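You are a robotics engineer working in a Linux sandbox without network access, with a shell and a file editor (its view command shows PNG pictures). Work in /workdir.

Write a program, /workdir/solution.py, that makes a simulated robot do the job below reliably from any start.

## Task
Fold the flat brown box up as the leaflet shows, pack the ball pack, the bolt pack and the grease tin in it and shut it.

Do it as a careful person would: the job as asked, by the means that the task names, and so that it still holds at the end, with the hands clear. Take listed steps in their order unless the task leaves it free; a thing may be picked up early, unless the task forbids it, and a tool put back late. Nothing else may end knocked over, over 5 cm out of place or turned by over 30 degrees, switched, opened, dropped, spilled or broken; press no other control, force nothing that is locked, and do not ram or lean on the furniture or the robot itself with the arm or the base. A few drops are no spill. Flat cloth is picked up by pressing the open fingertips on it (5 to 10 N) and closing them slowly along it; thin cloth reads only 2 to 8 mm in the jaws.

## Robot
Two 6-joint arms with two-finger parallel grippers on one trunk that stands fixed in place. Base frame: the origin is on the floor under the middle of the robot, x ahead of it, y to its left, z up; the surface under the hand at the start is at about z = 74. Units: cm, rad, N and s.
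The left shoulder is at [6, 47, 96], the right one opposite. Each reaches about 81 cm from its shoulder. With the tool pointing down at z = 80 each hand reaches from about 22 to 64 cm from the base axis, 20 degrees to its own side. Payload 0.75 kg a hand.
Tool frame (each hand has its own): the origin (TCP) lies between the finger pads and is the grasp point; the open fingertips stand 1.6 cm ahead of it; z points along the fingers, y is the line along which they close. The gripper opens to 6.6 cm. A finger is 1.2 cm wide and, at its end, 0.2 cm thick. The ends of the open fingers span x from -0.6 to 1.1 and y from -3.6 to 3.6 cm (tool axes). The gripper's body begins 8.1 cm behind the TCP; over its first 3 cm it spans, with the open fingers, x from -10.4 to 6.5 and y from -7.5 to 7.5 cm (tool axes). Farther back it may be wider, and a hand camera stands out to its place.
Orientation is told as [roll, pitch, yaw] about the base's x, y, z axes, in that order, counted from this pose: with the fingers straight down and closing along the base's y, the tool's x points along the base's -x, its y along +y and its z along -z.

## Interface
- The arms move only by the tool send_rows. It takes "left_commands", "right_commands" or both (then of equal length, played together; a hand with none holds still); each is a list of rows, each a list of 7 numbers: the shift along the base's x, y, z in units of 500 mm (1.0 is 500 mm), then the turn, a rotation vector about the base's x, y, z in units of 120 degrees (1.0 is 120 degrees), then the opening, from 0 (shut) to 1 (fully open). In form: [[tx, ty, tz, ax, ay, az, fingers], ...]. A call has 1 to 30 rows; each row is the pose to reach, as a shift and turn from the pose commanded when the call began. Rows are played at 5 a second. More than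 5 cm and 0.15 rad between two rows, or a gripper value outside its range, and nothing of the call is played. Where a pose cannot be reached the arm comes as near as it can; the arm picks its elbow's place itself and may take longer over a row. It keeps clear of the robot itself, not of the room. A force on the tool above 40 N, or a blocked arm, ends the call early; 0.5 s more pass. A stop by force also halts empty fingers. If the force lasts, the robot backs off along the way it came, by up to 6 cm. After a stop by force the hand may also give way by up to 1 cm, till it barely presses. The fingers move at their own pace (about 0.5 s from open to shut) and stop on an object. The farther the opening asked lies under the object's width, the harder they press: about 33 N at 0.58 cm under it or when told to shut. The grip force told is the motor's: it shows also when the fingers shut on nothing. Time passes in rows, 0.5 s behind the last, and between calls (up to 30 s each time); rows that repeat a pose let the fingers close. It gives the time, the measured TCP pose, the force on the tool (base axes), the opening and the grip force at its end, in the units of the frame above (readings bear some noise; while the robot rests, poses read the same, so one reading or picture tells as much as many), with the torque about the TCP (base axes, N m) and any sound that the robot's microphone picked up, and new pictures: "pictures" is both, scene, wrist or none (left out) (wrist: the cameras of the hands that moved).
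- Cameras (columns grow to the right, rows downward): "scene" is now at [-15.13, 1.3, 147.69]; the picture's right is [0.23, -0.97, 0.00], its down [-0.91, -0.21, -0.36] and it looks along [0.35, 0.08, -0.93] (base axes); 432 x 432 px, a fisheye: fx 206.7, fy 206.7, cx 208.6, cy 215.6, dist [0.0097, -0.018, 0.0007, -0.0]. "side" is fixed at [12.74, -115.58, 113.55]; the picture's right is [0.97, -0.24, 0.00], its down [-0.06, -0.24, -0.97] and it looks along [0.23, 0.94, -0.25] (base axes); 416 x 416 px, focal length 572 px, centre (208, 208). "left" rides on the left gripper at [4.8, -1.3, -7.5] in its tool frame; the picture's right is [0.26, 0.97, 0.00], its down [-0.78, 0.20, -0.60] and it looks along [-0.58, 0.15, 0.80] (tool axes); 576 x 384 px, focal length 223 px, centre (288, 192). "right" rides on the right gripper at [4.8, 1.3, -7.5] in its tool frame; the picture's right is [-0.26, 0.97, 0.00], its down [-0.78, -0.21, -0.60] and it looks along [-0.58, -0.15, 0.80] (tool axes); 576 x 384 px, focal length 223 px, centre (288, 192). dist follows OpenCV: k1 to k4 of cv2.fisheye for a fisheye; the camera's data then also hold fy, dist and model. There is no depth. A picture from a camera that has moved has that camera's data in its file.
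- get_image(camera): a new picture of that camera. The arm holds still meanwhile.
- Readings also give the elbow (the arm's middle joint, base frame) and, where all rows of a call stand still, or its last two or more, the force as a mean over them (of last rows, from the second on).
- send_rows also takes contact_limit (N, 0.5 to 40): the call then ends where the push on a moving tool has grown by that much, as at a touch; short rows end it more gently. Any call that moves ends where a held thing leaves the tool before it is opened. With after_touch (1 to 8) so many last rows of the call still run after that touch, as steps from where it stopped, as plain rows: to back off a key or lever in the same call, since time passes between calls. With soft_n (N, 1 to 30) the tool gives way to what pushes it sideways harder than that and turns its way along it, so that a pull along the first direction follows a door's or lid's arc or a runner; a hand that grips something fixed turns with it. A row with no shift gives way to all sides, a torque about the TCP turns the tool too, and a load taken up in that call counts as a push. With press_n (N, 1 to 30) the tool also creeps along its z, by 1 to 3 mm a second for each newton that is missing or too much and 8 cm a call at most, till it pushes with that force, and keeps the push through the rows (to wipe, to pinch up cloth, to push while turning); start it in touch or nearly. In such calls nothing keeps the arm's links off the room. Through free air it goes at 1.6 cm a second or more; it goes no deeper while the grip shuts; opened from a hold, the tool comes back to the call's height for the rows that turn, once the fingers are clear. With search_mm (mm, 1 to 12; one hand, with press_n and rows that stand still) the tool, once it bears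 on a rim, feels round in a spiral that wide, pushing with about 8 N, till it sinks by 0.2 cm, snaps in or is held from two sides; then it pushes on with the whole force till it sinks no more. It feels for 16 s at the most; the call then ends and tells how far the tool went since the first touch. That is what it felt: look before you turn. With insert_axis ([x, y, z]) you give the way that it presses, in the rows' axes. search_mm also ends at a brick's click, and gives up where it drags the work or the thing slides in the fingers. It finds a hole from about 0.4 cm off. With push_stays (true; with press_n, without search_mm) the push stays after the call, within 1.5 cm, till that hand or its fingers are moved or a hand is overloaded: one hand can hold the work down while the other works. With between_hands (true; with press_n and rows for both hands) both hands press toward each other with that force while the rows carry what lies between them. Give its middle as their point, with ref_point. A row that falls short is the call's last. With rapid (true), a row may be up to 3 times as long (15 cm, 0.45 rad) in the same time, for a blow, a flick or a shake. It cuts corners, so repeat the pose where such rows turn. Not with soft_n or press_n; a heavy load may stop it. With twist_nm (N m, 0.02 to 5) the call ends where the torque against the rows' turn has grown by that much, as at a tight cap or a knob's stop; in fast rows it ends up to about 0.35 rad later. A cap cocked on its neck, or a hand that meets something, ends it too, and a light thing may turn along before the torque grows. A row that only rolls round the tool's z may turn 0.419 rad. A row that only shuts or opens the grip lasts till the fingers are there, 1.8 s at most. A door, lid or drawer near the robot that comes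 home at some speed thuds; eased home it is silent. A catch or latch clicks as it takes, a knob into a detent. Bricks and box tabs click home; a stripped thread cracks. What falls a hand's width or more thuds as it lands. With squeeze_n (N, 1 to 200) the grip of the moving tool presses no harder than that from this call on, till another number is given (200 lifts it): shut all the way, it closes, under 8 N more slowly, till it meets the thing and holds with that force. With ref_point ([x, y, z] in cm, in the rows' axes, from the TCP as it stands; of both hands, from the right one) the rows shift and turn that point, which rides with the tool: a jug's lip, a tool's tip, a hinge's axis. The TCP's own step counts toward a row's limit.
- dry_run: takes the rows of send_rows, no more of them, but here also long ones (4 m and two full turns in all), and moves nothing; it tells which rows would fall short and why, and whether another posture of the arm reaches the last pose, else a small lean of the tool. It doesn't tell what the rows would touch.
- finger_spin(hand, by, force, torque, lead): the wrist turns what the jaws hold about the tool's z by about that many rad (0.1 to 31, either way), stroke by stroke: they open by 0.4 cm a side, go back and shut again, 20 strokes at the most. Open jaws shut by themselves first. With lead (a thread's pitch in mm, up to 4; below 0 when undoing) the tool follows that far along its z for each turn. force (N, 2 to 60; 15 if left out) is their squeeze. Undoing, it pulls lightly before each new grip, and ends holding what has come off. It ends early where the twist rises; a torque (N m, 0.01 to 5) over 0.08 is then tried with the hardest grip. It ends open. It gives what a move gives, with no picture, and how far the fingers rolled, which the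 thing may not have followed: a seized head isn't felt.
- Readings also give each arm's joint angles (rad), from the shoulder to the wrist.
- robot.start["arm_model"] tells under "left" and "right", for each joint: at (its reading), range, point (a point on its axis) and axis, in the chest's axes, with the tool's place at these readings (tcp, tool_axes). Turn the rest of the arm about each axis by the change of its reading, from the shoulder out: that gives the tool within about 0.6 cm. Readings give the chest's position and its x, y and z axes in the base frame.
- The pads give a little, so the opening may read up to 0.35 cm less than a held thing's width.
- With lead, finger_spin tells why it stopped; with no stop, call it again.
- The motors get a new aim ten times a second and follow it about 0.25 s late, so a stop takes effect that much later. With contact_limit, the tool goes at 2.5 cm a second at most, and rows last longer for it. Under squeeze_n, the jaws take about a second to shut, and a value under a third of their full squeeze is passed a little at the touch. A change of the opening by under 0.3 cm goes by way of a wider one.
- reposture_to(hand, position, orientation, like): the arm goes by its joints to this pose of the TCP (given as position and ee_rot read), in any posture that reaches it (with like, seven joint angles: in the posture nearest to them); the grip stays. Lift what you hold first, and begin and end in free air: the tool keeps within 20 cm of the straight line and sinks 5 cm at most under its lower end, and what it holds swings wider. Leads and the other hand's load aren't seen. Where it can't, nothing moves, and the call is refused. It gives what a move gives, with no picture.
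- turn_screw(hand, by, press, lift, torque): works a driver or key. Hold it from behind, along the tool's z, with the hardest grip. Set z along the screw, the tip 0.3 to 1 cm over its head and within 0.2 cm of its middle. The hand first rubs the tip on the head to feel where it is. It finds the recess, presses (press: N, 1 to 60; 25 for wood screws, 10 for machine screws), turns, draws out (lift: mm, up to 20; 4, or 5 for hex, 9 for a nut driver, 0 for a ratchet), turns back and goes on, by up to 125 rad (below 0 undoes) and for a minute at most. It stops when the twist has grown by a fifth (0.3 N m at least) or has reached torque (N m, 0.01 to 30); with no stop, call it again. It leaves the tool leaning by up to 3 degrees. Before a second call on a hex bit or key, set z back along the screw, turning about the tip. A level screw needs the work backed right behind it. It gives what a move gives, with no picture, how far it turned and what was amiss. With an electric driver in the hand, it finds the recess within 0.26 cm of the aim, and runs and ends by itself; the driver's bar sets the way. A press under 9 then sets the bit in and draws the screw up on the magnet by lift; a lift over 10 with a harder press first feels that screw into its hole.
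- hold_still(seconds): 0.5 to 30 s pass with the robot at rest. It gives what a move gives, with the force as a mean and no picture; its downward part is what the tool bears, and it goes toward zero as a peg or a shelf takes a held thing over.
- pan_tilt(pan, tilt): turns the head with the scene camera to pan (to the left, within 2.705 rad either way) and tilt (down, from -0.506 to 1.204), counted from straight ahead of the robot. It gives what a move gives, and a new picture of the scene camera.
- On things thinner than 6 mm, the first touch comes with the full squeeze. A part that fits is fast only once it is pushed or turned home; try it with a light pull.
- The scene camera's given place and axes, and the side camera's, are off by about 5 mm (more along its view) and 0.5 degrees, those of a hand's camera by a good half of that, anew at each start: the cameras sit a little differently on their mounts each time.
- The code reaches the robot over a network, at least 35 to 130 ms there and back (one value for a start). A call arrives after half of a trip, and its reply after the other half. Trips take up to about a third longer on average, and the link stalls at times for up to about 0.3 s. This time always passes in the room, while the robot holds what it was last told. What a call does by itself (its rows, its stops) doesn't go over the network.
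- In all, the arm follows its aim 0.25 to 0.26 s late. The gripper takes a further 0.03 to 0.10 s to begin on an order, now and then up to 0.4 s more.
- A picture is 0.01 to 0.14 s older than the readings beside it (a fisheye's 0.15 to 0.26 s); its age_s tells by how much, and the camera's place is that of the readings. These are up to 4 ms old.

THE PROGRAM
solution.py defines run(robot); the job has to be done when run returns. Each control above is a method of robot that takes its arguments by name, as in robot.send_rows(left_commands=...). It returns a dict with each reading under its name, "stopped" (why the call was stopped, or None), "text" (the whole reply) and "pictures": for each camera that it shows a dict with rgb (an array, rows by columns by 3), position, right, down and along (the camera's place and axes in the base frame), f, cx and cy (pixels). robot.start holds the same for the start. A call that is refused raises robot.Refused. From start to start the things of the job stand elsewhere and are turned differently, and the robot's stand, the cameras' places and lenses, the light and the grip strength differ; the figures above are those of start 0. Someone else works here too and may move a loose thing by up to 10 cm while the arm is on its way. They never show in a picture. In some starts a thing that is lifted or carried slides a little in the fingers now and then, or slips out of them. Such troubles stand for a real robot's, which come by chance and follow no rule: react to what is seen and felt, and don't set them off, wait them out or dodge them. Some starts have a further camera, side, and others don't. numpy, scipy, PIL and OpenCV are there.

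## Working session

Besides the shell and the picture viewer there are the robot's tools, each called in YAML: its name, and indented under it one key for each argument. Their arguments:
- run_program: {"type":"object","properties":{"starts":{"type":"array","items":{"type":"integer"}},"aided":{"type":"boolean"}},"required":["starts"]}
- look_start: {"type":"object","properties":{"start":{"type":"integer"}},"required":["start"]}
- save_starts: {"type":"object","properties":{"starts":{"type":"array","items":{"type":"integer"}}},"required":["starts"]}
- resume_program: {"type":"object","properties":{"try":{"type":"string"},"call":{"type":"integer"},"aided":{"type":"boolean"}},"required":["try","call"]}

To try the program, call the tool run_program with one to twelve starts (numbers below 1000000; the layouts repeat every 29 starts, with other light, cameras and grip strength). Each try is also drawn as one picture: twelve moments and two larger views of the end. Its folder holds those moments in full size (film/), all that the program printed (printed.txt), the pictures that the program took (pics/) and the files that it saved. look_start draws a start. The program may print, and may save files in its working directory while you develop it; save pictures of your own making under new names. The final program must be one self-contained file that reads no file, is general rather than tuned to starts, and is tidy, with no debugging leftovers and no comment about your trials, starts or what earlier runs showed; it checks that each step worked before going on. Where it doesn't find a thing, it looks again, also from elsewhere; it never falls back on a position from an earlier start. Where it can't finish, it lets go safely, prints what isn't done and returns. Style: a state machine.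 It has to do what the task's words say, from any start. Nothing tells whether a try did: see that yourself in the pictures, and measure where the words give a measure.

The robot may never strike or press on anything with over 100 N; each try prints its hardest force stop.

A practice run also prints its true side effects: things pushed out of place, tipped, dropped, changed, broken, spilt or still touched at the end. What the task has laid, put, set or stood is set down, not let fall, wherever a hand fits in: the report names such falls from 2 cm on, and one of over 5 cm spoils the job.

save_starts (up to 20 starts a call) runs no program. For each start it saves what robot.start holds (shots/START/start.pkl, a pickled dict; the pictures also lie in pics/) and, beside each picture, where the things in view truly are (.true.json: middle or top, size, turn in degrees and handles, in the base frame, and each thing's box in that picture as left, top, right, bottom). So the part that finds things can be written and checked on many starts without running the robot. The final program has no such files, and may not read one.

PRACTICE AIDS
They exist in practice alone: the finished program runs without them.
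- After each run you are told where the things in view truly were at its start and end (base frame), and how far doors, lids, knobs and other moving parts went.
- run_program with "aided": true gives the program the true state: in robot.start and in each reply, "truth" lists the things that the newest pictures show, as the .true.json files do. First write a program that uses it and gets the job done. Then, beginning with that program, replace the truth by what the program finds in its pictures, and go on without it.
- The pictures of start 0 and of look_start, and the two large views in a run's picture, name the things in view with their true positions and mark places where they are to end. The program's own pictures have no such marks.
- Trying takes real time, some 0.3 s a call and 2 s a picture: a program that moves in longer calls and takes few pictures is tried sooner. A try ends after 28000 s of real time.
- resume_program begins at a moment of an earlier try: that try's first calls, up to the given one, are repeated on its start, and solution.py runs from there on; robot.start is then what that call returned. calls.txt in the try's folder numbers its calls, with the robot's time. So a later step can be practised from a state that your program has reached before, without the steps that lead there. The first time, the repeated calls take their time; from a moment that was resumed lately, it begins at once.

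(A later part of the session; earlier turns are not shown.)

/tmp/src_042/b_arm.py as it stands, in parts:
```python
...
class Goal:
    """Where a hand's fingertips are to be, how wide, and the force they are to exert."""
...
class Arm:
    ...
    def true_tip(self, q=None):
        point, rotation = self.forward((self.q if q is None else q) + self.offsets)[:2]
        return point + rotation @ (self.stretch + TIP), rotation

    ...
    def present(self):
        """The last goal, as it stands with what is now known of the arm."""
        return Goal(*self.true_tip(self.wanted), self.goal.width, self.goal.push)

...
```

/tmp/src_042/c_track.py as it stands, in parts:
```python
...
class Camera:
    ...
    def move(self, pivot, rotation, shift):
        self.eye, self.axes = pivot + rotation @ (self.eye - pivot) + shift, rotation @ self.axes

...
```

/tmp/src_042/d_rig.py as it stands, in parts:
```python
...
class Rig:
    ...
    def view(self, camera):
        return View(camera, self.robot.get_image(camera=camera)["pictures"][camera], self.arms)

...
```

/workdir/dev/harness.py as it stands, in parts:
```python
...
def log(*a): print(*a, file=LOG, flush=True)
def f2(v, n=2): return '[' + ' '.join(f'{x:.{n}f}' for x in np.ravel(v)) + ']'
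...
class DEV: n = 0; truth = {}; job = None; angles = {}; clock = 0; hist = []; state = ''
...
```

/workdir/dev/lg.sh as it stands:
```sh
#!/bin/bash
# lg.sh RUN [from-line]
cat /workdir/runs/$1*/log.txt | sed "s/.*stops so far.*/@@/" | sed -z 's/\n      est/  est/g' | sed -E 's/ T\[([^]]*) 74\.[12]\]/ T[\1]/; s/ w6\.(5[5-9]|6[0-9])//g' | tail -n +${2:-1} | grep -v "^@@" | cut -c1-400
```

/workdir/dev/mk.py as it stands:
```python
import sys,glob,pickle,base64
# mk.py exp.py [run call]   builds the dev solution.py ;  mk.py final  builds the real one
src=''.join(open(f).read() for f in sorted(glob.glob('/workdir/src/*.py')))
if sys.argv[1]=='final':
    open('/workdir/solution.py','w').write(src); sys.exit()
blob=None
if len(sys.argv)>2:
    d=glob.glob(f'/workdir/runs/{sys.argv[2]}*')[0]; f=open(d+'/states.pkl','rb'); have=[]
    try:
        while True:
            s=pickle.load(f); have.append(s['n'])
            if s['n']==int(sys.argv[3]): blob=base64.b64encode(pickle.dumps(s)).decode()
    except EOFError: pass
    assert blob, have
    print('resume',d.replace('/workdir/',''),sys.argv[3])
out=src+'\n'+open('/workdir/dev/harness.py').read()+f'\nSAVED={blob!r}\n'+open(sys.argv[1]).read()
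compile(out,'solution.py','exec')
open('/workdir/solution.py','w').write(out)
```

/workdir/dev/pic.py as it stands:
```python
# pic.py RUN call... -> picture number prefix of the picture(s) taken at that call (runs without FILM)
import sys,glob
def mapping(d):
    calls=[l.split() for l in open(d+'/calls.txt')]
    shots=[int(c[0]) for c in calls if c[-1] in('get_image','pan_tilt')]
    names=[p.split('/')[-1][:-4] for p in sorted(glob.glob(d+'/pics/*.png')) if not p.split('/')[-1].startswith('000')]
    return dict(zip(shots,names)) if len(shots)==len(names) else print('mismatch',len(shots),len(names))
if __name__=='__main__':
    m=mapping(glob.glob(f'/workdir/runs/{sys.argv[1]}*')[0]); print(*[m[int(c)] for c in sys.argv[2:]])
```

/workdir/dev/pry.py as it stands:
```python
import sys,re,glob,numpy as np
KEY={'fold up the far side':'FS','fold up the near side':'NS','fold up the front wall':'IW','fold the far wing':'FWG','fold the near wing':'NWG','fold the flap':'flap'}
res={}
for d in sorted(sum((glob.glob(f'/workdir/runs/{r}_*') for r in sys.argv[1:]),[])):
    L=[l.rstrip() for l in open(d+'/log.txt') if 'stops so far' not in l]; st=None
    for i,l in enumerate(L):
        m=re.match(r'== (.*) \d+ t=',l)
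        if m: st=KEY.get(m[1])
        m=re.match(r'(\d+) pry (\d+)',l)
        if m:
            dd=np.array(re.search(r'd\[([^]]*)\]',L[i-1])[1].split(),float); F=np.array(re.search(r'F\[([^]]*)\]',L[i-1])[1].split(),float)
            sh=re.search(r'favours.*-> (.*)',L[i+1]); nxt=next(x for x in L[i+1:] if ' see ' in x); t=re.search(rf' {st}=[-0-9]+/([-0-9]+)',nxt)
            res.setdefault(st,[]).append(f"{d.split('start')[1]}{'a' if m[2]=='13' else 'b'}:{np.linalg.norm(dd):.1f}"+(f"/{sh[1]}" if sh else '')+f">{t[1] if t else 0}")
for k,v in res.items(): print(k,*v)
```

```bash
cd /workdir; L=$(grep -n "== fold the flap" runs/042_start10/log.txt | head -1 | cut -d: -f1); dev/lg.sh 042_start10 $L | sed -E 's/ (FS|NS|FFE|NFE|FBE|NBE|FW|WT|IW|FWG|NWG)=[-0-9\/]*//g' | head -75 | cut -c1-220
```

```text
== fold the flap 281 t=498
282 t=501 |r [3.38 -34.88 9.95] d[-0.12 -0.00 -0.02] e0.5 F[-6 -1 -0]
283 t=503 |l [-1.07 -19.99 1.93] d[-0.27 0.01 -0.15] e0.6 F[-6 6 4]
284 see left 1 est[39.2 9.5] 1.6 T[39.2 9.6] 2
285 t=505 |l [-0.93 -20.17 0.56] d[-0.13 -0.17 -0.02] e0.9 F[-1 -1 23]
286 t=507 |r [3.52 -30.45 2.22] d[0.02 0.03 0.06] e0.2 F[-3 -2 3]
287 see right 1 est[39.1 9.5] 1.8 T[39.2 9.6] 2
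288 t=510 |r [3.62 -29.61 1.04] d[0.12 0.26 0.08] e1.4 F[-3 -18 6] |l [-0.93 -20.03 0.56] d[-0.17 -0.07 -0.03] e1.0 F[1 6 22]
289 t=514 |r [1.79 -25.50 3.48] d[-1.71 3.64 0.13] e2.9 F[-0 -2 -7] w6.54
289 pry 13 0 -> 4.02
290 t=515 |r [3.43 -30.72 4.34] d[-0.07 -0.04 -0.13] e0.3 F[5 3 -3] w6.54 |l [-0.86 -19.92 0.53] d[-0.09 0.04 -0.05] e0.6 F[-2 1 23]
291 t=517 |r [3.39 -30.55 2.03] d[-0.11 -0.08 -0.14] e0.4 F[-0 -1 2] w6.54
292 see right 1 est[38.9 9.8] 2.7 T[38.5 9.9] 4 flap=5/4
293 t=519 |r [3.38 -29.65 1.05] d[-0.12 0.23 0.08] e1.5 F[-6 -19 8] |l [-1.02 -20.19 0.55] d[-0.09 0.07 -0.04] e0.6 F[-2 9 23]
294 t=524 |r [2.76 -26.28 3.74] d[-0.74 2.87 0.39] e2.8 F[1 -3 -4]
294 pry 13 0 -> 2.99
295 t=525 |r [3.52 -30.61 4.43] d[0.02 0.07 -0.03] e0.4 F[4 4 -4] |l [-0.88 -20.11 0.55] d[0.04 0.16 -0.03] e0.9 F[-3 5 25]
296 t=526 |r [3.32 -30.59 1.99] d[-0.18 -0.12 -0.17] e0.5 F[-2 -2 1]
297 see right -1 est[38.9 9.8] 2.7 T[38.1 10.1] 6 flap=5/32
298 see scene 1 est[38.4 9.9] 4.6 T[38.1 10.1] 6 flap=4/32
299 t=529 |r [2.44 -26.50 1.36] d[-1.06 3.38 0.39] e2.5 F[-2 -4 2] |l [-1.03 -20.27 0.57] d[0.04 0.15 -0.01] e0.8 F[-2 12 24]
300 t=534 |r [2.26 -26.12 3.11] d[-1.24 3.03 -0.25] e3.0 F[2 -3 -8]
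300 pry 13 0 -> 3.28
301 t=535 |r [3.51 -30.59 4.43] d[0.01 0.09 -0.04] e0.2 F[6 2 -3] w6.54 |l [-0.99 -20.31 0.54] d[0.07 0.11 -0.04] e1.0 F[-2 4 26]
302 t=536 |r [3.39 -30.46 2.10] d[-0.11 0.01 -0.06] e0.3 F[-1 -1 1] w6.54
303 see right -1 est[38.4 9.9] 4.6 T[38.1 10.1] 6 flap=5/36
304 see scene 1 est[38.4 10.0] 4.9 T[38.1 10.1] 6 flap=4/36
305 t=539 |r [2.29 -26.50 1.30] d[-1.21 3.37 0.33] e2.4 F[-4 -5 2] |l [-1.06 -20.36 0.56] d[0.06 0.12 -0.02] e1.0 F[-2 9 23]
306 t=544 |r [2.29 -26.14 3.07] d[-1.21 3.00 -0.29] e2.4 F[2 -3 -8]
306 pry 13 0 -> 3.25
307 t=545 |r [3.51 -30.68 4.43] d[0.01 -0.00 -0.03] e0.4 F[4 2 -4] |l [-1.04 -20.38 0.55] d[0.08 0.10 -0.04] e1.0 F[-0 1 24]
308 t=546 |r [3.26 -30.58 1.96] d[-0.24 -0.10 -0.20] e0.7 F[-3 -1 2]
309 see right -1 est[38.4 10.0] 4.9 T[38.1 10.1] 6 flap=5/38
310 see scene 1 est[38.4 10.0] 4.9 T[38.1 10.1] 6 flap=4/38
311 t=549 |r [2.30 -26.45 1.34] d[-1.20 3.42 0.37] e2.5 F[-3 -4 3] |l [-1.06 -20.40 0.58] d[0.06 0.10 -0.00] e1.1 F[-1 10 22]
312 t=553 |r [2.34 -26.17 3.11] d[-1.16 2.97 -0.25] e2.4 F[1 -4 -8]
312 pry 13 0 -> 3.2
313 t=555 |r [3.52 -30.66 4.45] d[0.02 0.02 -0.01] e0.4 F[6 2 -3] |l [-1.05 -20.43 0.55] d[0.07 0.08 -0.03] e1.2 F[-2 4 24]
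314 t=556 |r [3.37 -30.53 2.05] d[-0.13 -0.06 -0.11] e0.3 F[-2 -1 2]
315 see right -1 est[38.4 10.0] 4.9 T[38.1 10.1] 6 flap=5/39
316 see scene 1 est[38.3 10.0] 5.0 T[38.1 10.1] 6 flap=4/39
317 t=559 |r [2.29 -26.45 1.30] d[-1.21 3.42 0.33] e2.7 F[-6 -4 1] |l [-1.06 -20.45 0.57] d[0.06 0.07 -0.01] e1.1 F[0 8 24]
318 t=563 |r [2.35 -26.17 3.07] d[-1.15 2.97 -0.29] e2.8 F[2 -4 -8]
318 pry 13 0 -> 3.2
319 t=565 |r [3.50 -30.58 4.47] d[-0.00 0.10 0.01] e0.4 F[6 2 -2] |l [-1.04 -20.44 0.55] d[0.09 0.07 -0.03] e1.0 F[0 1 25]
320 t=566 |r [3.29 -30.49 2.11] d[-0.21 -0.02 -0.05] e0.2 F[-2 -1 0]
321 see right -1 est[38.3 10.0] 5.0 T[38.1 10.1] 6 flap=5/40
322 see scene 1 est[38.3 10.1] 5.0 T[38.1 10.1] 6 flap=4/40
323 t=569 |r [2.37 -26.51 1.33] d[-1.13 3.37 0.36] e2.7 F[-4 -4 3] |l [-1.06 -20.47 0.59] d[0.07 0.05 0.01] e1.1 F[1 5 22]
324 t=573 |r [2.40 -26.20 3.09] d[-1.10 2.95 -0.27] e2.5 F[1 -3 -9]
324 pry 13 0 -> 3.16
325 t=574 |r [3.53 -30.67 4.47] d[0.03 0.00 0.01] e0.2 F[6 3 -2] |l [-1.05 -20.48 0.57] d[0.09 0.05 -0.01] e1.2 F[-3 3 23]
== TROUBLE fold the flap 325 the flap can't be pried up
326 t=576 |l [-1.06 -20.63 0.63] d[0.08 -0.11 0.05] e0.6 F[-4 5 3]
327 t=578 |l [-1.02 -18.80 9.04] d[0.01 -0.04 0.04] e0.3 F[2 -2 -4]
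328 t=580 |l [-2.77 -14.79 16.10] d[-0.09 -0.18 0.10] e0.4 F[6 -7 -1]
329 t=581 |r [3.48 -30.75 4.53] d[-0.02 -0.08 0.07] e0.2 F[4 2 -3]
330 t=583 |r [3.56 -31.59 8.96] d[0.06 -0.04 -0.04] e0.1 F[-1 -0 -4]
331 t=584 |r [1.25 -35.37 16.13] d[0.09 -0.01 0.13] e0.4 F[6 3 -1]
332 t=588 |l [-0.69 20.07 22.08] d[-0.09 -0.01 0.08] e0.5 F[4 -3 -1] |r [-6.51 -47.61 21.97] d[0.00 0.06 -0.03] e0.4 F[4 2 0]
333 search -> 1.0
333 see scene 1 est[38.3 10.0] 5.5 T[38.0 10.0] 6 flap=4/40
334 t=592 |l [-0.27 17.15 14.95] d[0.09 0.04 -0.05] e0.5 F[0 -1 1] |r [-1.89 -17.91 14.97] d[-0.16 0.01 -0.03] e0.5 F[-4 -4 1]
335 see left 1 est[38.2 10.2] 5.8 T[38.0 10.0] 6 flap=4/40
336 see right 1 est[38.0 10.1] 5.6 T[38.0 10.0] 6 flap=5/40
== fold the flap 336 t=592
337 t=594 |r [3.69 -35.00 9.91] d[0.19 -0.13 -0.05] e0.5 F[-0 -0 2]
338 t=598 |l [-0.86 -20.09 2.14] d[-0.06 -0.09 0.06] e0.4 F[-2 4 2]
339 see left -1 est[38.0 10.1] 5.6 T[38.0 10.0] 6 flap=5/40
340 see scene 1 est[38.2 10.0] 5.3 T[38.0 10.0] 6 flap=5/40
341 t=601 |l [-0.87 -19.92 0.55] d[-0.07 0.08 -0.04] e1.0 F[-3 4 24]
342 t=603 |r [3.61 -30.56 2.16] d[0.11 -0.09 -0.01] e0.5 F[-5 -2 2]
343 see right -1 est[38.2 10.0] 5.3 T[38.1 9.9] 6 flap=5/40
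344 see scene 1 est[38.3 10.0] 5.1 T[38.1 9.9] 6 flap=5/40
345 t=606 |r [2.23 -26.41 1.31] d[-1.27 3.47 0.35] e2.6 F[-5 -3 2] |l [-0.83 -19.86 0.57] d[-0.08 0.09 -0.02] e1.0 F[-2 9 23]
```

```bash
cd /workdir; dev/lg.sh 042_start11 12 | head -75 | cut -c1-220; L=$(grep -n "== press the lid" runs/042_start9/log.txt | head -1 | cut -d: -f1); dev/lg.sh 042_start9 $L | sed -E 's/ (FS|NS|FFE|NFE|FBE|NBE|FW|WT|IW|FWG|NWG)=[-0-9\/]*//g' | head -30 | cut -c1-220; grep -h "favours {'lid': 91" runs/04[12]*/log.txt
```

```text
== clear the way 9 t=13
10 t=16 |l [1.44 33.74 20.98] d[0.05 0.02 -0.02] e0.3 F[1 -1 -2] w0.00
11 item ball pack [57.9 28.2] -74.0 [57.8 27.9 75.0] -75.0
11 item bolt pack [31.5 25.2] 46.0 [31.5 25.0 75.0] 45.0
11 item grease tin [45.0 22.5] 0.0 [44.9 22.2 75.0] 44.0
12 t=23 |l [-9.37 31.92 4.61] d[-0.03 -0.11 0.11] e0.4 F[1 -2 2]
13 item bolt pack [31.3 25.0] 46.0 [31.5 25.0 75.0] 45.0
14 t=25 |l [-9.63 31.95 0.57] d[-0.06 0.10 -0.03] e0.2 F[1 0 2]
15 t=26 |l [-9.64 31.98 0.55] d[-0.08 0.14 -0.05] e0.5 F[-0 1 4] w3.30
16 t=32 |l [-9.78 39.38 3.96] d[-0.08 0.08 -0.14] e0.5 F[2 -2 -3] w3.30
17 t=33 |l [-9.72 39.37 0.58] d[-0.03 0.07 -0.02] e0.1 F[1 -0 3] w3.30
18 t=35 |l [-9.98 39.48 0.49] d[-0.29 0.18 -0.11] e0.6 F[1 1 2] w4.71
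19 t=36 |l [-9.66 39.28 5.94] d[0.03 -0.02 -0.16] e0.4 F[-1 1 -4] w4.71
20 t=39 |l [3.78 27.93 4.80] d[-0.02 -0.01 0.30] e0.4 F[0 0 2]
21 item grease tin [44.9 22.4] 0.0 [44.9 22.2 75.0] 44.0
22 t=41 |l [3.73 27.90 0.61] d[0.04 0.05 0.01] e0.3 F[2 0 3]
23 t=42 |l [3.74 27.88 0.59] d[0.05 0.03 -0.01] e0.4 F[1 1 4] w5.16
24 t=45 |l [4.51 35.57 3.94] d[0.13 0.15 -0.16] e0.4 F[6 -4 -2] w5.16
25 t=46 |l [4.93 35.04 1.99] d[0.55 -0.38 1.39] e1.5 F[-3 4 26] w4.95
26 t=48 |l [4.16 35.39 0.40] d[-0.22 -0.03 -0.20] e0.4 F[2 2 2]
27 t=50 |l [4.26 35.24 6.07] d[-0.12 -0.18 -0.03] e0.3 F[-1 0 -4]
28 t=52 |l [1.41 33.78 20.98] d[0.02 0.06 -0.02] e0.4 F[-0 1 -3] w0.01
29 item ball pack [57.8 28.2] -74.0 [57.8 27.9 75.0] -75.0
30 t=54 |l [-0.17 20.65 20.94] d[-0.21 -0.14 -0.06] e0.4 F[-5 5 -3] w0.01
32 t=59 |l [-10.90 29.00 21.11] d[0.27 0.00 0.11] e0.4 F[5 -4 0] w0.01
33 item bolt pack [30.6 32.7] -90.0 [30.5 32.5 75.0] 89.0
34 t=61 |l [2.70 27.64 20.86] d[-0.06 0.09 -0.14] e0.6 F[-5 4 -2] w0.01
36 t=65 |l [-3.85 42.28 21.08] d[-0.10 -0.02 0.08] e0.2 F[4 -3 0] w0.01
38 t=68 |l [9.62 34.98 20.85] d[0.07 0.10 -0.15] e0.7 F[-7 4 -2] w0.01
40 t=71 |l [-7.16 11.42 21.01] d[-0.20 -0.05 0.01] e0.5 F[-4 6 -1] w0.01
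== TROUBLE clear the way 41 the grease tin doesn't show
42 t=73 |l [-7.13 11.31 21.07] d[0.03 -0.11 0.06] e0.3 F[-2 6 -0] w2.00
43 t=74 |l [-6.93 12.10 24.97] d[0.15 -0.07 0.06] e0.6 F[-0 1 -4] w2.00
44 t=76 |l [-8.49 16.27 24.94] d[0.16 -0.09 0.03] e0.7 F[3 -6 1] w2.00
45 t=77 |r [4.85 -12.15 7.31] d[-0.03 -0.28 -0.46] e0.9 F[-1 -0 1]
46 t=79 |r [4.98 -12.57 11.52] d[0.08 0.03 -0.16] e0.2 F[1 0 -3]
47 t=80 |r [2.68 -16.36 15.94] d[0.18 0.02 -0.06] e0.3 F[7 2 -1]
48 t=85 |l [-4.43 36.35 22.06] d[-0.05 0.02 0.06] e0.2 F[5 -4 0] w6.39 |r [-11.42 -31.26 22.06] d[-0.01 0.04 0.06] e0.3 F[5 2 1]
49 search -> 1.0
49 see scene 1 est[44.1 -5.6] 5.9 T[44.0 -6.0] 6
50 t=89 |l [-0.21 17.22 15.06] d[0.04 0.10 0.06] e0.1 F[-4 5 -0] w6.39 |r [-2.03 -17.97 14.93] d[-0.19 -0.07 -0.07] e0.5 F[-5 -2 0]
51 see left 1 est[44.2 -5.6] 6.0 T[44.0 -6.0] 6
52 see right 1 est[44.1 -5.8] 5.9 T[44.0 -6.0] 6
== clear the way 52 t=89
53 t=94 |l [1.44 33.67 20.99] d[-0.00 -0.13 -0.01] e0.4 F[5 -4 0] w0.00
54 item ball pack [57.8 28.1] -74.0 [57.8 27.9 75.0] -75.0
55 t=96 |l [0.14 20.89 20.90] d[0.04 0.03 -0.10] e0.4 F[-5 6 -2] w0.00
57 t=100 |l [-11.05 29.03 21.02] d[0.06 -0.04 0.02] e0.4 F[4 -4 1] w0.00
58 item bolt pack [30.6 32.6] -90.0 [30.5 32.5 75.0] 89.0
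59 t=103 |l [2.67 27.79 20.99] d[-0.14 0.17 -0.01] e0.2 F[-6 4 -0] w0.00
61 t=107 |l [-3.66 42.29 21.01] d[0.04 -0.08 0.01] e0.3 F[3 -2 -1] w0.00
63 t=109 |l [9.56 35.14 20.99] d[-0.05 0.18 -0.01] e0.1 F[-6 4 -2] w0.00
65 t=112 |l [-6.93 11.35 20.91] d[-0.03 -0.19 -0.09] e0.4 F[-3 6 -2] w0.00
== TROUBLE clear the way 66 the grease tin doesn't show
67 t=115 |l [-6.92 11.23 20.96] d[0.01 -0.12 0.05] e0.2 F[-2 4 -0] w2.00
68 t=116 |l [-6.79 12.09 24.90] d[0.06 -0.01 0.09] e0.1 F[-0 -0 -4] w2.00
69 t=117 |l [-8.35 16.22 24.99] d[0.08 -0.07 0.17] e0.3 F[2 -4 1] w2.00
70 t=119 |r [-1.79 -17.61 14.94] d[0.24 0.22 0.06] e0.3 F[-1 -1 0]
71 t=121 |r [-2.02 -18.75 18.68] d[0.10 0.07 -0.02] e0.1 F[1 1 -3]
72 t=122 |r [-4.41 -22.54 18.71] d[0.10 0.06 0.01] e0.6 F[6 2 0]
73 t=124 |l [-4.40 36.44 22.00] d[-0.07 0.04 0.00] e0.1 F[4 -4 2] |r [-11.39 -31.23 22.00] d[-0.05 0.01 -0.00] e0.3 F[4 -0 1]
74 search -> 1.0
74 see scene 1 est[44.1 -5.7] 5.9 T[44.0 -6.0] 6
75 t=128 |l [-0.13 17.21 14.97] d[0.12 0.10 -0.03] e0.4 F[-4 6 1] |r [-1.89 -18.02 15.01] d[-0.05 -0.12 0.01] e0.4 F[-5 -1 0]
76 see left 1 est[44.1 -5.7] 6.0 T[44.0 -6.0] 6
77 see right 1 est[44.0 -5.7] 5.9 T[44.0 -6.0] 6
== clear the way 77 t=128
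78 t=133 |l [1.36 33.69 21.04] d[-0.10 -0.08 0.04] e0.6 F[6 -4 1] w0.00
79 item ball pack [57.8 28.1] -74.0 [57.8 27.9 75.0] -75.0
80 t=135 |l [0.07 20.86 21.04] d[-0.04 0.02 0.04] e0.5 F[-4 6 -1] w0.00
82 t=139 |l [-10.99 29.10 20.88] d[0.10 0.06 -0.12] e0.5 F[4 -4 1] w0.00
83 item bolt pack [30.6 32.6] -90.0 [30.5 32.5 75.0] 89.0
84 t=142 |l [2.87 27.65 20.99] d[0.04 0.06 -0.01] e0.5 F[-5 5 -1] w0.00
86 t=145 |l [-3.80 42.21 21.03] d[-0.11 -0.14 0.03] e0.6 F[5 -3 -0] w0.00
88 t=148 |l [9.69 35.06 20.86] d[0.07 0.13 -0.14] e0.2 F[-6 4 -1] w0.00
== press the lid shut 431 t=755
432 t=757 |r [-0.03 3.00 5.36] d[-0.03 -0.35 -0.16] e0.9 F[-5 -5 10]
434 t=770 |r [0.04 3.12 14.62] d[0.04 -0.23 -0.10] e0.3 F[0 -0 -3] |l [-0.03 12.43 10.87] d[-0.03 -0.32 -0.13] e0.4 F[4 -6 -3]
435 see left 1 est[38.8 -4.8] 7.5 T[39.1 -4.8] 8 BW=90/90 lid=88/92 flap=88/88
436 see right 1 est[38.8 -4.7] 7.4 T[39.1 -4.8] 8 BW=90/90 lid=87/92 flap=88/88
438 favours {'lid': 91} {'lid': 72} -> 0.58
== TROUBLE press the lid shut 438 the lid doesn't stay shut
439 t=772 |l [-0.22 12.59 10.87] d[-0.00 0.04 0.00] e0.1 F[3 -5 -1]
440 t=774 |l [-0.05 14.43 14.25] d[0.16 0.17 -0.08] e0.2 F[4 -5 -2]
441 t=775 |l [-1.75 18.33 16.14] d[-0.07 -0.15 0.14] e0.2 F[4 -5 -1]
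442 t=777 |r [-0.07 3.30 14.85] d[0.08 0.08 0.24] e0.3 F[1 1 -2]
443 t=778 |r [-0.05 1.84 18.13] d[0.09 0.11 -0.08] e0.2 F[-0 -0 -4]
444 t=779 |r [-2.51 -2.12 18.11] d[0.13 -0.14 -0.10] e0.2 F[5 4 -1]
445 t=784 |l [1.76 35.04 21.86] d[0.07 0.25 -0.14] e0.2 F[-4 2 -2] |r [-7.15 -32.32 22.19] d[-0.12 0.32 0.19] e0.4 F[5 2 0]
446 search -> 1.0
446 see scene 1 est[39.0 -4.5] 8.1 T[39.1 -4.8] 8 BW=87/90 lid=90/92 flap=88/88
447 t=789 |l [0.53 17.18 19.87] d[0.13 0.06 -0.13] e0.5 F[-4 5 -1] |r [-2.52 -18.14 23.93] d[0.00 -0.32 -0.07] e0.4 F[-3 -1 -0]
448 see left 1 est[39.2 -4.7] 7.5 T[39.1 -4.8] 8 BW=89/90 lid=89/92 flap=88/88
449 see right 1 est[39.1 -4.8] 7.4 T[39.1 -4.8] 8 BW=88/90 lid=90/92 flap=88/88
== tuck in the flap 449 t=789
450 t=794 |r [0.09 3.69 6.54] d[0.09 0.33 -0.15] e0.5 F[6 3 -3]
451 t=797 |r [-0.40 1.92 9.55] d[-0.40 -0.41 -0.64] e0.8 F[6 3 -3]
452 t=802 |l [-0.29 9.02 9.40] d[-0.29 0.05 -0.15] e0.5 F[-3 4 2]
453 see left 0 est[39.1 -4.8] 7.4 T[39.1 -4.8] 8 BW=90/90 lid=66/92 flap=88/88
454 see right 1 est[38.9 -4.7] 7.9 T[39.1 -4.8] 8 BW=90/90 lid=65/92 flap=88/88
455 t=804 |l [-0.04 6.39 9.20] d[-0.04 -0.32 0.36] e0.3 F[-3 5 2]
456 t=807 |l [-0.10 6.82 6.75] d[-0.10 -0.39 0.55] e0.6 F[1 -2 2] |r [-0.39 2.56 7.07] d[-0.39 -0.57 -0.64] e1.4 F[-4 -3 2]
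457 t=810 |l [0.12 8.77 2.75] d[0.12 -0.08 0.25] e0.3 F[-4 5 2]
458 peek scene est[38.9 -4.7] 7.9 T[39.1 -4.8] 8 BW=90/90 lid=82/92 flap=88/88
== press the lid shut 458 t=810
407 favours {'lid': 91} {'lid': 72} -> 0.88
414 favours {'lid': 91} {'lid': 72} -> 0.84
424 favours {'lid': 91} {'lid': 72} -> 0.87
408 favours {'lid': 91} {'lid': 72} -> 0.9
424 favours {'lid': 91} {'lid': 72} -> 0.88
436 favours {'lid': 91} {'lid': 72} -> 0.72
426 favours {'lid': 91} {'lid': 72} -> 0.88
408 favours {'lid': 91} {'lid': 72} -> 0.84
413 favours {'lid': 91} {'lid': 72} -> 0.91
438 favours {'lid': 91} {'lid': 72} -> 0.58
465 favours {'lid': 91} {'lid': 72} -> 0.53
492 favours {'lid': 91} {'lid': 72} -> 0.57
519 favours {'lid': 91} {'lid': 72} -> 0.52
```

```bash
cd /workdir; python3 dev/pic.py 042_start11 11 21 29 31 33 35; grep -n "" runs/042_start11/log.txt | sed -n 24,34p | cut -c1-250; cat runs/042_start11/printed.txt | head; ls runs/042_start11 runs/042_start11/film | head -40
```

```text
012_left 025_left 035_left 037_left 040_left 042_left
24:19 t=36 |l [-9.66 39.28 5.94] d[0.03 -0.02 -0.16] e0.4 F[-1 1 -4] w4.71
25:20 t=39 |l [3.78 27.93 4.80] d[-0.02 -0.01 0.30] e0.4 F[0 0 2] w6.64
26:21 item grease tin [44.9 22.4] 0.0 [44.9 22.2 75.0] 44.0
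27:22 t=41 |l [3.73 27.90 0.61] d[0.04 0.05 0.01] e0.3 F[2 0 3] w6.64
28:23 t=42 |l [3.74 27.88 0.59] d[0.05 0.03 -0.01] e0.4 F[1 1 4] w5.16
29:24 t=45 |l [4.51 35.57 3.94] d[0.13 0.15 -0.16] e0.4 F[6 -4 -2] w5.16
30:25 t=46 |l [4.93 35.04 1.99] d[0.55 -0.38 1.39] e1.5 F[-3 4 26] w4.95
31:26 t=48 |l [4.16 35.39 0.40] d[-0.22 -0.03 -0.20] e0.4 F[2 2 2] w6.58
32:27 t=50 |l [4.26 35.24 6.07] d[-0.12 -0.18 -0.03] e0.3 F[-1 0 -4] w6.58
33:28 t=52 |l [1.41 33.78 20.98] d[0.02 0.06 -0.02] e0.4 F[-0 1 -3] w0.01
34:29 item ball pack [57.8 28.2] -74.0 [57.8 27.9 75.0] -75.0
Trouble in 'clear the way': the grease tin doesn't show
Trouble in 'clear the way': the grease tin doesn't show
Trouble in 'clear the way': the grease tin doesn't show
Trouble in 'clear the way': the grease tin doesn't show
Not done: clear the way, fold up the far side, fold up the near side, fold in the back ears, clear the way again, fold in the front ears, fold up the front wall, roll the front wall over the ears, lock its tabs, fold the far wing, fold the near wing, fold the flap, raise the lid, pack the ball pack, pack the bolt pack, pack the grease tin, tip the lid over, tuck in the wings, tuck in the flap, press the lid shut
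runs/042_start11:
calls.txt
film
film.png
log.txt
pics
printed.txt
solution.py
states.pkl

runs/042_start11/film:
00_0s.png
01_14s.png
02_32s.png
03_52s.png
04_71s.png
05_85s.png
06_100s.png
07_112s.png
08_133s.png
09_159s.png
10_174s.png
11_199s.png
```

```bash
cd /workdir; python3 dev/ov.py 042_start11 2 640 012_left 025_left 035_left 042_left
```

```text
(no output)
```

View /workdir/v/o.png

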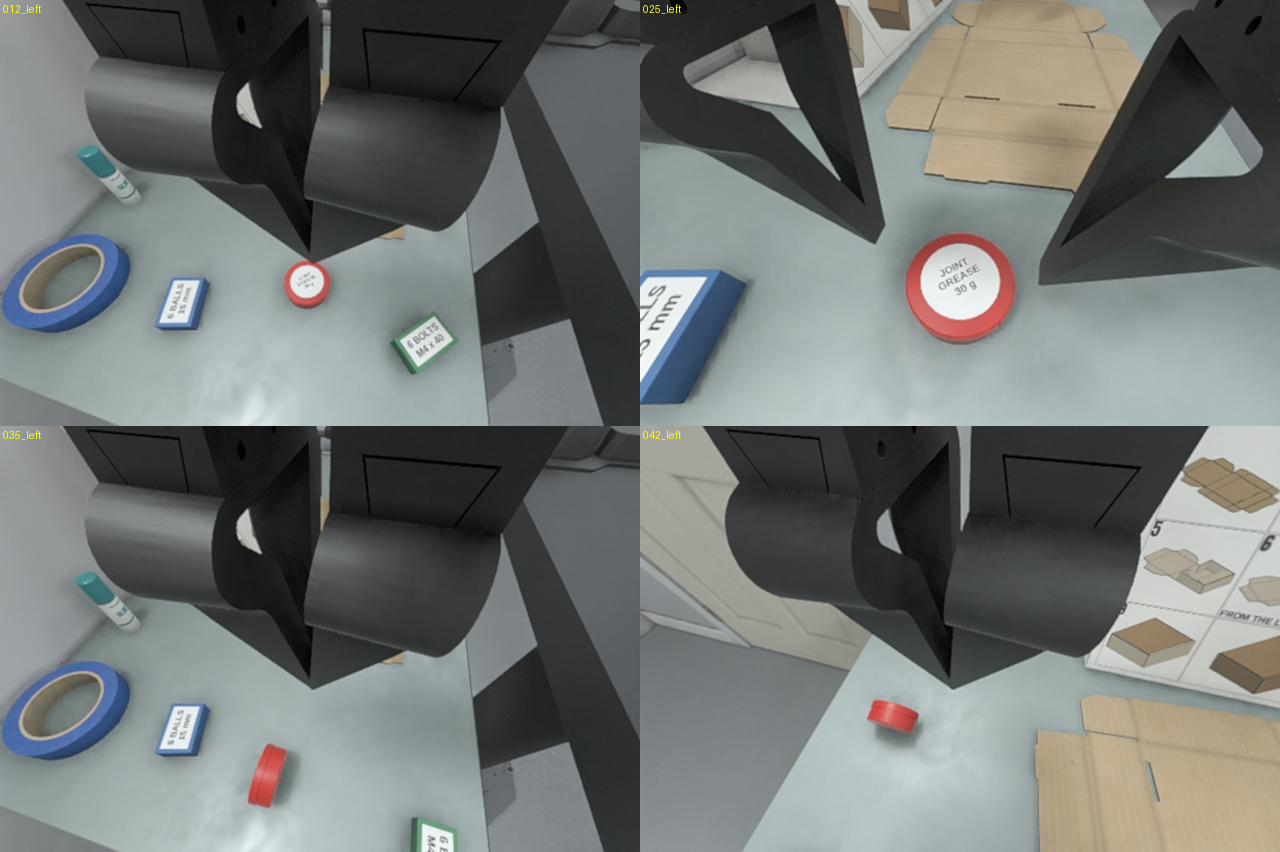

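```bash
cd /workdir; python3 dev/pic.py 042_start9 435 436 437 438; cat > dev/e21.py <<'E'
def experiment(j):
    rig, arm = j.rig, j.arms['left']
    item = j.items[2]
    def show(tag):
        rig.view('left'); t = DEV.truth.get(item.name); log(DEV.n, tag, f2(arm.true_tip()[0]), arm.width, t)
    show('gripped')
    start = arm.present()
    for k in range(1, 4):
        rig.move({'left': [Goal(start.tip + k * 3.5 / 3 * Z, start.rotation, 0)]}, step=2); show('lift')
    for k in range(1, 5):
        rig.move({'left': [Goal(start.tip + 3.5 * Z + 2 * k * Y, start.rotation, 0)]}, step=2); show('carry')
E
python3 dev/mk.py dev/e21.py 042_start11 23; python3 dev/pry.py 042 | tail -30
```

```text
472_left 473_right 474_left 475_right
resume runs/042_start11 23Traceback (most recent call last):
  File "/workdir/dev/pry.py", line 12, in <module>
    sh=re.search(r'favours.*-> (.*)',L[i+1]); nxt=next(x for x in L[i+1:] if ' see ' in x); t=re.search(rf' {st}=[-0-9]+/([-0-9]+)',nxt)
                                                  ~~~~^^^^^^^^^^^^^^^^^^^^^^^^^^^^^^^^^^^^
StopIteration
```

resume_program:
  try: "runs/042_start11"
  call: 23
  aided: true

```text
start 11: the program ran to its end; ended at 49 s after 15 calls; force stops 0; side effects: kit grease is still touched; picture: runs/043_start11/film.png
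truly, at the start (base frame, cm): flat brown box middle [44.0, -6.0, 74.1], turned -174.0 degrees; ball pack middle [57.8, 27.9, 75.0], turned -75.0 degrees; flat brown box inside top [44.1, -6.2, 74.3], turned -174.0 degrees; bolt pack middle [31.5, 25.0, 75.0], turned -135.0 degrees; grease tin middle [44.9, 22.2, 75.0], turned -136.0 degrees; flat brown box right side middle [32.8, -7.2, 74.1], turned to -0.0 degrees (shut 90.0, open 0.0); flat brown box right front ear middle [31.7, 3.5, 74.1], turned to -0.0 degrees (shut 90.0, open 0.0); flat brown box right back ear middle [33.9, -17.9, 74.1], turned to 0.0 degrees (shut 90.0, open 0.0); flat brown box front wall middle [42.9, 4.8, 74.1], turned to -0.0 degrees (shut 90.0, open 0.0); flat brown box wall top middle [42.6, 7.7, 74.1], turned to -0.0 degrees (shut 90.0, open 0.0); flat brown box back wall middle [45.2, -16.8, 74.1], turned to -0.0 degrees (shut 90.0, open 0.0); flat brown box inner wall middle [42.3, 10.7, 74.1], turned to -0.0 degrees (shut 90.0, open 0.0); flat brown box left side middle [55.3, -4.8, 74.1], turned to -0.0 degrees (shut 90.0, open 0.0); flat brown box left front ear middle [54.1, 5.9, 74.1], turned to -0.0 degrees (shut 90.0, open 0.0); flat brown box right lid wing middle [36.1, -28.4, 74.1], turned to 0.0 degrees (shut 90.0, open 0.0); flat brown box left back ear middle [56.4, -15.5, 74.1], turned to 0.0 degrees (shut 90.0, open 0.0)
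truly, at the end (base frame, cm): flat brown box middle [44.0, -6.0, 74.1], turned -174.0 degrees; ball pack middle [57.8, 27.9, 75.0], turned -75.0 degrees; flat brown box inside top [44.1, -6.2, 74.3], turned -174.0 degrees; bolt pack middle [30.5, 32.5, 75.0], turned 89.0 degrees; grease tin middle [45.3, 30.2, 78.6], turned -135.0 degrees; flat brown box back wall middle [45.2, -16.8, 74.1], turned to -0.0 degrees (shut 90.0, open 0.0); flat brown box left back ear middle [56.4, -15.5, 74.1], turned to 0.0 degrees (shut 90.0, open 0.0); flat brown box lid middle [46.3, -27.0, 74.1], turned to 0.0 degrees (shut 90.0, open 0.0); flat brown box left lid wing middle [56.5, -26.3, 74.1], turned to 0.0 degrees (shut 90.0, open 0.0); flat brown box left side middle [55.3, -4.8, 74.1], turned to -0.0 degrees (shut 90.0, open 0.0); flat brown box right back ear middle [33.9, -17.9, 74.1], turned to 0.0 degrees (shut 90.0, open 0.0); flat brown box right lid wing middle [36.1, -28.4, 74.1], turned to 0.0 degrees (shut 90.0, open 0.0); leaflet middle [69.9, -12.4, 87.3], turned -89.0 degrees; flat brown box inner wall middle [42.3, 10.7, 74.1], turned to -0.0 degrees (shut 90.0, open 0.0); flat brown box lid flap middle [47.3, -36.8, 74.1], turned to 0.0 degrees (shut 90.0, open 0.0); flat brown box right side middle [32.8, -7.2, 74.1], turned to -0.0 degrees (shut 90.0, open 0.0)
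truly, parts that move: flat brown box right side turns from 90 (shut) to 0 (open) degrees: -0 at the start, -0 to -0 on the way, -0 at the end; flat brown box right front ear turns from 90 (shut) to 0 (open) degrees: -0 at the start, -0 to -0 on the way, -0 at the end; flat brown box right back ear turns from 90 (shut) to 0 (open) degrees: 0 at the start, 0 to 0 on the way, 0 at the end; flat brown box front wall turns from 90 (shut) to 0 (open) degrees: -0 at the start, -0 to -0 on the way, -0 at the end; flat brown box wall top turns from 90 (shut) to 0 (open) degrees: -0 at the start, -0 to -0 on the way, -0 at the end; flat brown box back wall turns from 90 (shut) to 0 (open) degrees: -0 at the start, -0 to -0 on the way, -0 at the end; flat brown box inner wall turns from 90 (shut) to 0 (open) degrees: -0 at the start, -0 to -0 on the way, -0 at the end; flat brown box left side turns from 90 (shut) to 0 (open) degrees: -0 at the start, -0 to -0 on the way, -0 at the end
```

```bash
cd /workdir; cut -c1-330 runs/043_start11/log.txt; ls runs/043_start11/pics; python3 dev/ov.py 043_start11 4 400 $(ls runs/043_start11/pics | grep left.png | tail -8 | sed 's/.png//')
```

```text
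24 gripped [44.95 22.44 74.59] 5.16 {'name': 'grease tin', 'centre': [45.0, 22.2, 75.1], 'size': [5.4, 5.4, 2.1], 'yaw': -136.0, 'tilt': 0, 'foot_top_z': [74.0, 76.1]}
25 t=43 |l [3.54 28.02 1.50] d[-0.15 0.17 -0.27] e0.7 F[2 -1 -3] w5.18
26 lift [44.73 22.55 75.50] 5.18 {'name': 'grease tin', 'centre': [44.9, 22.2, 76.1], 'size': [5.4, 5.4, 2.1], 'yaw': -136.0, 'tilt': 0, 'foot_top_z': [75.1, 77.2]}
27 t=44 |l [3.68 27.87 2.74] d[-0.02 0.02 -0.19] e0.6 F[-0 1 -4] w5.18
28 lift [44.88 22.42 76.74] 5.18 {'name': 'grease tin', 'centre': [45.0, 22.1, 77.4], 'size': [5.4, 5.4, 2.1], 'yaw': -136.0, 'tilt': 0, 'foot_top_z': [76.3, 78.4]}
29 t=45 |l [3.67 27.87 3.84] d[-0.02 0.02 -0.26] e0.6 F[0 0 -5] w5.18
30 lift [44.88 22.42 77.84] 5.18 {'name': 'grease tin', 'centre': [45.0, 22.1, 78.5], 'size': [5.4, 5.4, 2.1], 'yaw': -136.0, 'tilt': 0, 'foot_top_z': [77.5, 79.6]}
31 t=46 |l [4.03 30.03 4.03] d[0.13 0.19 -0.07] e0.3 F[5 -4 -2] w5.18
32 carry [45.01 24.60 78.03] 5.18 {'name': 'grease tin', 'centre': [45.1, 24.3, 78.7], 'size': [5.4, 5.4, 2.1], 'yaw': -136.0, 'tilt': 0, 'foot_top_z': [77.6, 79.8]}
33 t=47 |l [4.31 32.03 4.03] d[0.21 0.20 -0.07] e0.3 F[5 -4 -3] w5.18
34 carry [45.08 26.62 78.03] 5.18 {'name': 'grease tin', 'centre': [45.2, 26.3, 78.6], 'size': [5.4, 5.4, 2.1], 'yaw': -136.0, 'tilt': 0, 'foot_top_z': [77.6, 79.7]}
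35 t=48 |l [4.47 34.05 3.96] d[0.15 0.23 -0.14] e0.3 F[6 -3 -3] w5.18
36 carry [45.03 28.65 77.96] 5.18 {'name': 'grease tin', 'centre': [45.2, 28.3, 78.6], 'size': [5.4, 5.4, 2.1], 'yaw': -136.0, 'tilt': 0, 'foot_top_z': [77.5, 79.6]}
37 t=49 |l [4.71 35.94 3.95] d[0.19 0.13 -0.15] e0.2 F[7 -4 -2] w5.13
38 carry [45.07 30.55 77.95] 5.13 {'name': 'grease tin', 'centre': [45.3, 30.2, 78.6], 'size': [5.4, 5.4, 2.1], 'yaw': -135.0, 'tilt': 4, 'foot_top_z': [77.3, 80.0]}
END 38 t=49 est[44.1 -5.7] 5.9 T[44.0 -6.0 74.1] 6
030_left.json
030_left.png
032_left.json
032_left.png
035_left.json
035_left.png
037_left.json
037_left.png
039_left.json
039_left.png
041_left.json
041_left.png
043_left.json
043_left.png
045_left.json
045_left.png
```

View /workdir/v/o.png

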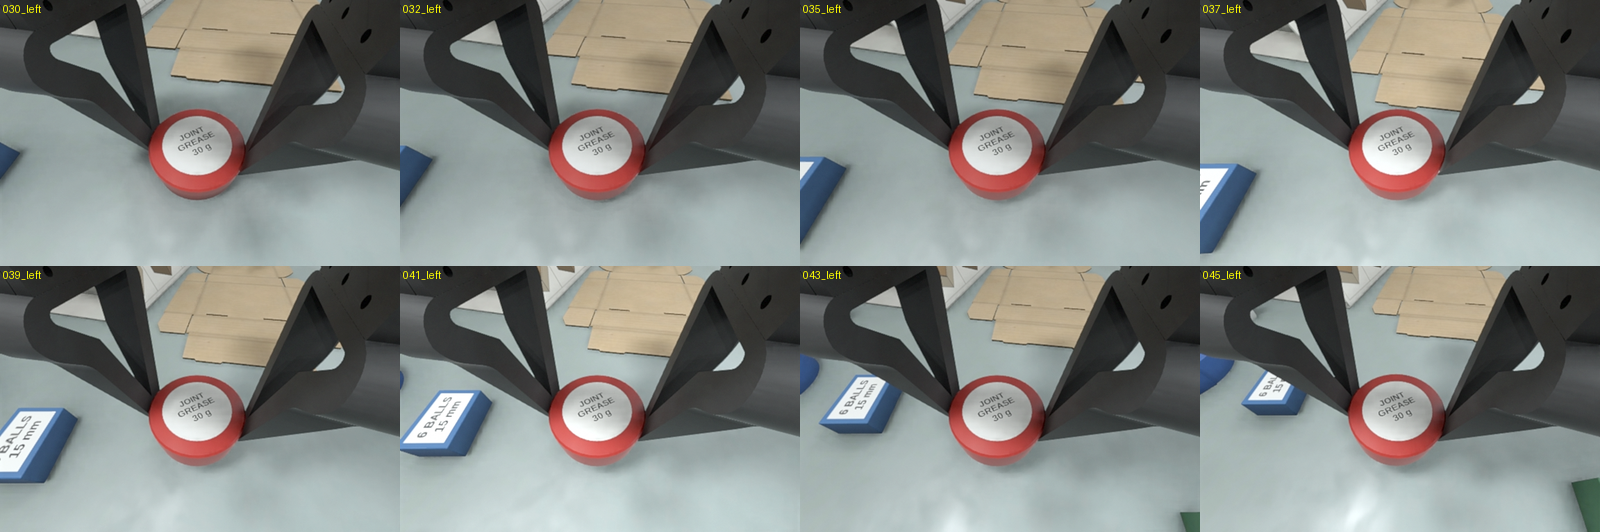

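```bash
cd /workdir; cat > dev/e21.py <<'E'
def experiment(j):
    rig, arm = j.rig, j.arms['left']
    item = j.items[2]
    def show(tag):
        rig.view('left'); t = DEV.truth.get(item.name); log(DEV.n, tag, f2(arm.true_tip()[0]), arm.width, t)
    show('carried')
    start = arm.present()
    for k in range(1, 8):
        rig.move({'left': [Goal(start.tip - 0.5 * k * Z, start.rotation, 0)]}, step=2); show('down')
E
python3 dev/mk.py dev/e21.py 042_start11 24
```

```text
resume runs/042_start11 24
```

resume_program:
  try: "runs/042_start11"
  call: 24
  aided: true

```text
start 11: the program ran to its end; ended at 52 s after 15 calls; force stops 0; side effects: kit grease is still touched; grease tin was let fall 3 cm into its place; picture: runs/044_start11/film.png
truly, at the start (base frame, cm): flat brown box middle [44.0, -6.0, 74.1], turned -174.0 degrees; ball pack middle [57.8, 27.9, 75.0], turned -75.0 degrees; flat brown box inside top [44.1, -6.2, 74.3], turned -174.0 degrees; bolt pack middle [31.5, 25.0, 75.0], turned -135.0 degrees; grease tin middle [44.9, 22.2, 75.0], turned -136.0 degrees; flat brown box right side middle [32.8, -7.2, 74.1], turned to -0.0 degrees (shut 90.0, open 0.0); flat brown box right front ear middle [31.7, 3.5, 74.1], turned to -0.0 degrees (shut 90.0, open 0.0); flat brown box right back ear middle [33.9, -17.9, 74.1], turned to 0.0 degrees (shut 90.0, open 0.0); flat brown box front wall middle [42.9, 4.8, 74.1], turned to -0.0 degrees (shut 90.0, open 0.0); flat brown box wall top middle [42.6, 7.7, 74.1], turned to -0.0 degrees (shut 90.0, open 0.0); flat brown box back wall middle [45.2, -16.8, 74.1], turned to -0.0 degrees (shut 90.0, open 0.0); flat brown box inner wall middle [42.3, 10.7, 74.1], turned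 to -0.0 degrees (shut 90.0, open 0.0); flat brown box left side middle [55.3, -4.8, 74.1], turned to -0.0 degrees (shut 90.0, open 0.0); flat brown box left front ear middle [54.1, 5.9, 74.1], turned to -0.0 degrees (shut 90.0, open 0.0); flat brown box right lid wing middle [36.1, -28.4, 74.1], turned to 0.0 degrees (shut 90.0, open 0.0); flat brown box left back ear middle [56.4, -15.5, 74.1], turned to 0.0 degrees (shut 90.0, open 0.0)
truly, at the end (base frame, cm): flat brown box middle [44.0, -6.0, 74.1], turned -174.0 degrees; ball pack middle [57.8, 27.9, 75.0], turned -75.0 degrees; flat brown box inside top [44.1, -6.2, 74.3], turned -174.0 degrees; bolt pack middle [30.5, 32.5, 75.0], turned 89.0 degrees; grease tin middle [46.3, 26.7, 75.1], turned -124.0 degrees; flat brown box back wall middle [45.2, -16.8, 74.1], turned to -0.0 degrees (shut 90.0, open 0.0); flat brown box left back ear middle [56.4, -15.5, 74.1], turned to 0.0 degrees (shut 90.0, open 0.0); flat brown box lid middle [46.3, -27.0, 74.1], turned to 0.0 degrees (shut 90.0, open 0.0); flat brown box left lid wing middle [56.5, -26.3, 74.1], turned to 0.0 degrees (shut 90.0, open 0.0); flat brown box left side middle [55.3, -4.8, 74.1], turned to -0.0 degrees (shut 90.0, open 0.0); flat brown box right back ear middle [33.9, -17.9, 74.1], turned to 0.0 degrees (shut 90.0, open 0.0); flat brown box inner wall middle [42.3, 10.7, 74.1], turned to -0.0 degrees (shut 90.0, open 0.0); flat brown box right lid wing middle [36.1, -28.4, 74.1], turned to 0.0 degrees (shut 90.0, open 0.0); leaflet middle [69.9, -12.4, 87.3], turned -89.0 degrees; flat brown box lid flap middle [47.3, -36.8, 74.1], turned to 0.0 degrees (shut 90.0, open 0.0); flat brown box wall top middle [42.6, 7.7, 74.1], turned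 to -0.0 degrees (shut 90.0, open 0.0)
truly, parts that move: flat brown box right side turns from 90 (shut) to 0 (open) degrees: -0 at the start, -0 to -0 on the way, -0 at the end; flat brown box right front ear turns from 90 (shut) to 0 (open) degrees: -0 at the start, -0 to -0 on the way, -0 at the end; flat brown box right back ear turns from 90 (shut) to 0 (open) degrees: 0 at the start, 0 to 0 on the way, 0 at the end; flat brown box front wall turns from 90 (shut) to 0 (open) degrees: -0 at the start, -0 to -0 on the way, -0 at the end; flat brown box wall top turns from 90 (shut) to 0 (open) degrees: -0 at the start, -0 to -0 on the way, -0 at the end; flat brown box back wall turns from 90 (shut) to 0 (open) degrees: -0 at the start, -0 to -0 on the way, -0 at the end; flat brown box inner wall turns from 90 (shut) to 0 (open) degrees: -0 at the start, -0 to -0 on the way, -0 at the end; flat brown box left side turns from 90 (shut) to 0 (open) degrees: -0 at the start, -0 to -0 on the way, -0 at the end
```

```bash
cd /workdir; cut -c1-330 runs/044_start11/log.txt; python3 dev/ov.py 044_start11 4 400 $(ls runs/044_start11/pics | grep left.png | tail -8 | sed 's/.png//')
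```

```text
25 carried [44.92 30.16 77.94] 5.16 {'name': 'grease tin', 'centre': [45.7, 27.0, 75.0], 'size': [5.4, 5.4, 2.1], 'yaw': -124.0, 'tilt': 0, 'foot_top_z': [74.0, 76.1]}
26 t=46 |l [4.32 35.67 2.92] d[-0.19 0.10 -0.51] e0.9 F[-1 0 2] w0.02
27 down [44.71 30.24 76.92] 0.02 {'name': 'grease tin', 'centre': [45.7, 27.0, 75.0], 'size': [5.4, 5.4, 2.1], 'yaw': -124.0, 'tilt': 0, 'foot_top_z': [74.0, 76.1]}
28 t=47 |l [4.42 35.61 2.48] d[-0.09 0.04 -0.45] e0.6 F[-0 0 2] w0.02
29 down [44.82 30.19 76.48] 0.02 {'name': 'grease tin', 'centre': [45.7, 27.0, 75.0], 'size': [5.4, 5.4, 2.1], 'yaw': -124.0, 'tilt': 0, 'foot_top_z': [74.0, 76.1]}
30 t=48 |l [4.42 35.60 2.14] d[-0.10 0.03 -0.29] e0.6 F[-2 1 6] w0.02
31 down [44.82 30.18 76.14] 0.02 {'name': 'grease tin', 'centre': [45.7, 27.0, 75.0], 'size': [5.4, 5.4, 2.1], 'yaw': -124.0, 'tilt': 0, 'foot_top_z': [74.0, 76.1]}
32 t=49 |l [4.53 35.55 2.10] d[0.02 -0.02 0.16] e0.3 F[-2 1 12] w0.02
33 down [44.94 30.14 76.10] 0.02 {'name': 'grease tin', 'centre': [45.8, 27.0, 75.1], 'size': [5.4, 5.4, 2.1], 'yaw': -124.0, 'tilt': 0, 'foot_top_z': [74.0, 76.1]}
34 t=50 |l [4.59 35.53 2.08] d[0.07 -0.04 0.64] e0.2 F[-6 5 22] w0.02
35 down [44.99 30.13 76.08] 0.02 {'name': 'grease tin', 'centre': [45.9, 26.9, 75.1], 'size': [5.4, 5.4, 2.1], 'yaw': -124.0, 'tilt': 1, 'foot_top_z': [74.0, 76.1]}
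36 t=51 |l [4.72 35.46 2.06] d[0.20 -0.11 1.13] e0.4 F[-11 7 29] w0.02
37 down [45.13 30.07 76.06] 0.02 {'name': 'grease tin', 'centre': [46.0, 26.9, 75.1], 'size': [5.4, 5.4, 2.1], 'yaw': -124.0, 'tilt': 1, 'foot_top_z': [74.0, 76.2]}
38 t=52 |l [4.96 35.33 2.05] d[0.45 -0.24 1.61] e1.1 F[-12 7 35] w0.02
39 down [45.39 29.97 76.05] 0.02 {'name': 'grease tin', 'centre': [46.3, 26.7, 75.1], 'size': [5.4, 5.4, 2.1], 'yaw': -124.0, 'tilt': 1, 'foot_top_z': [73.9, 76.2]}
END 39 t=52 est[44.1 -5.7] 5.9 T[44.0 -6.0 74.1] 6
```

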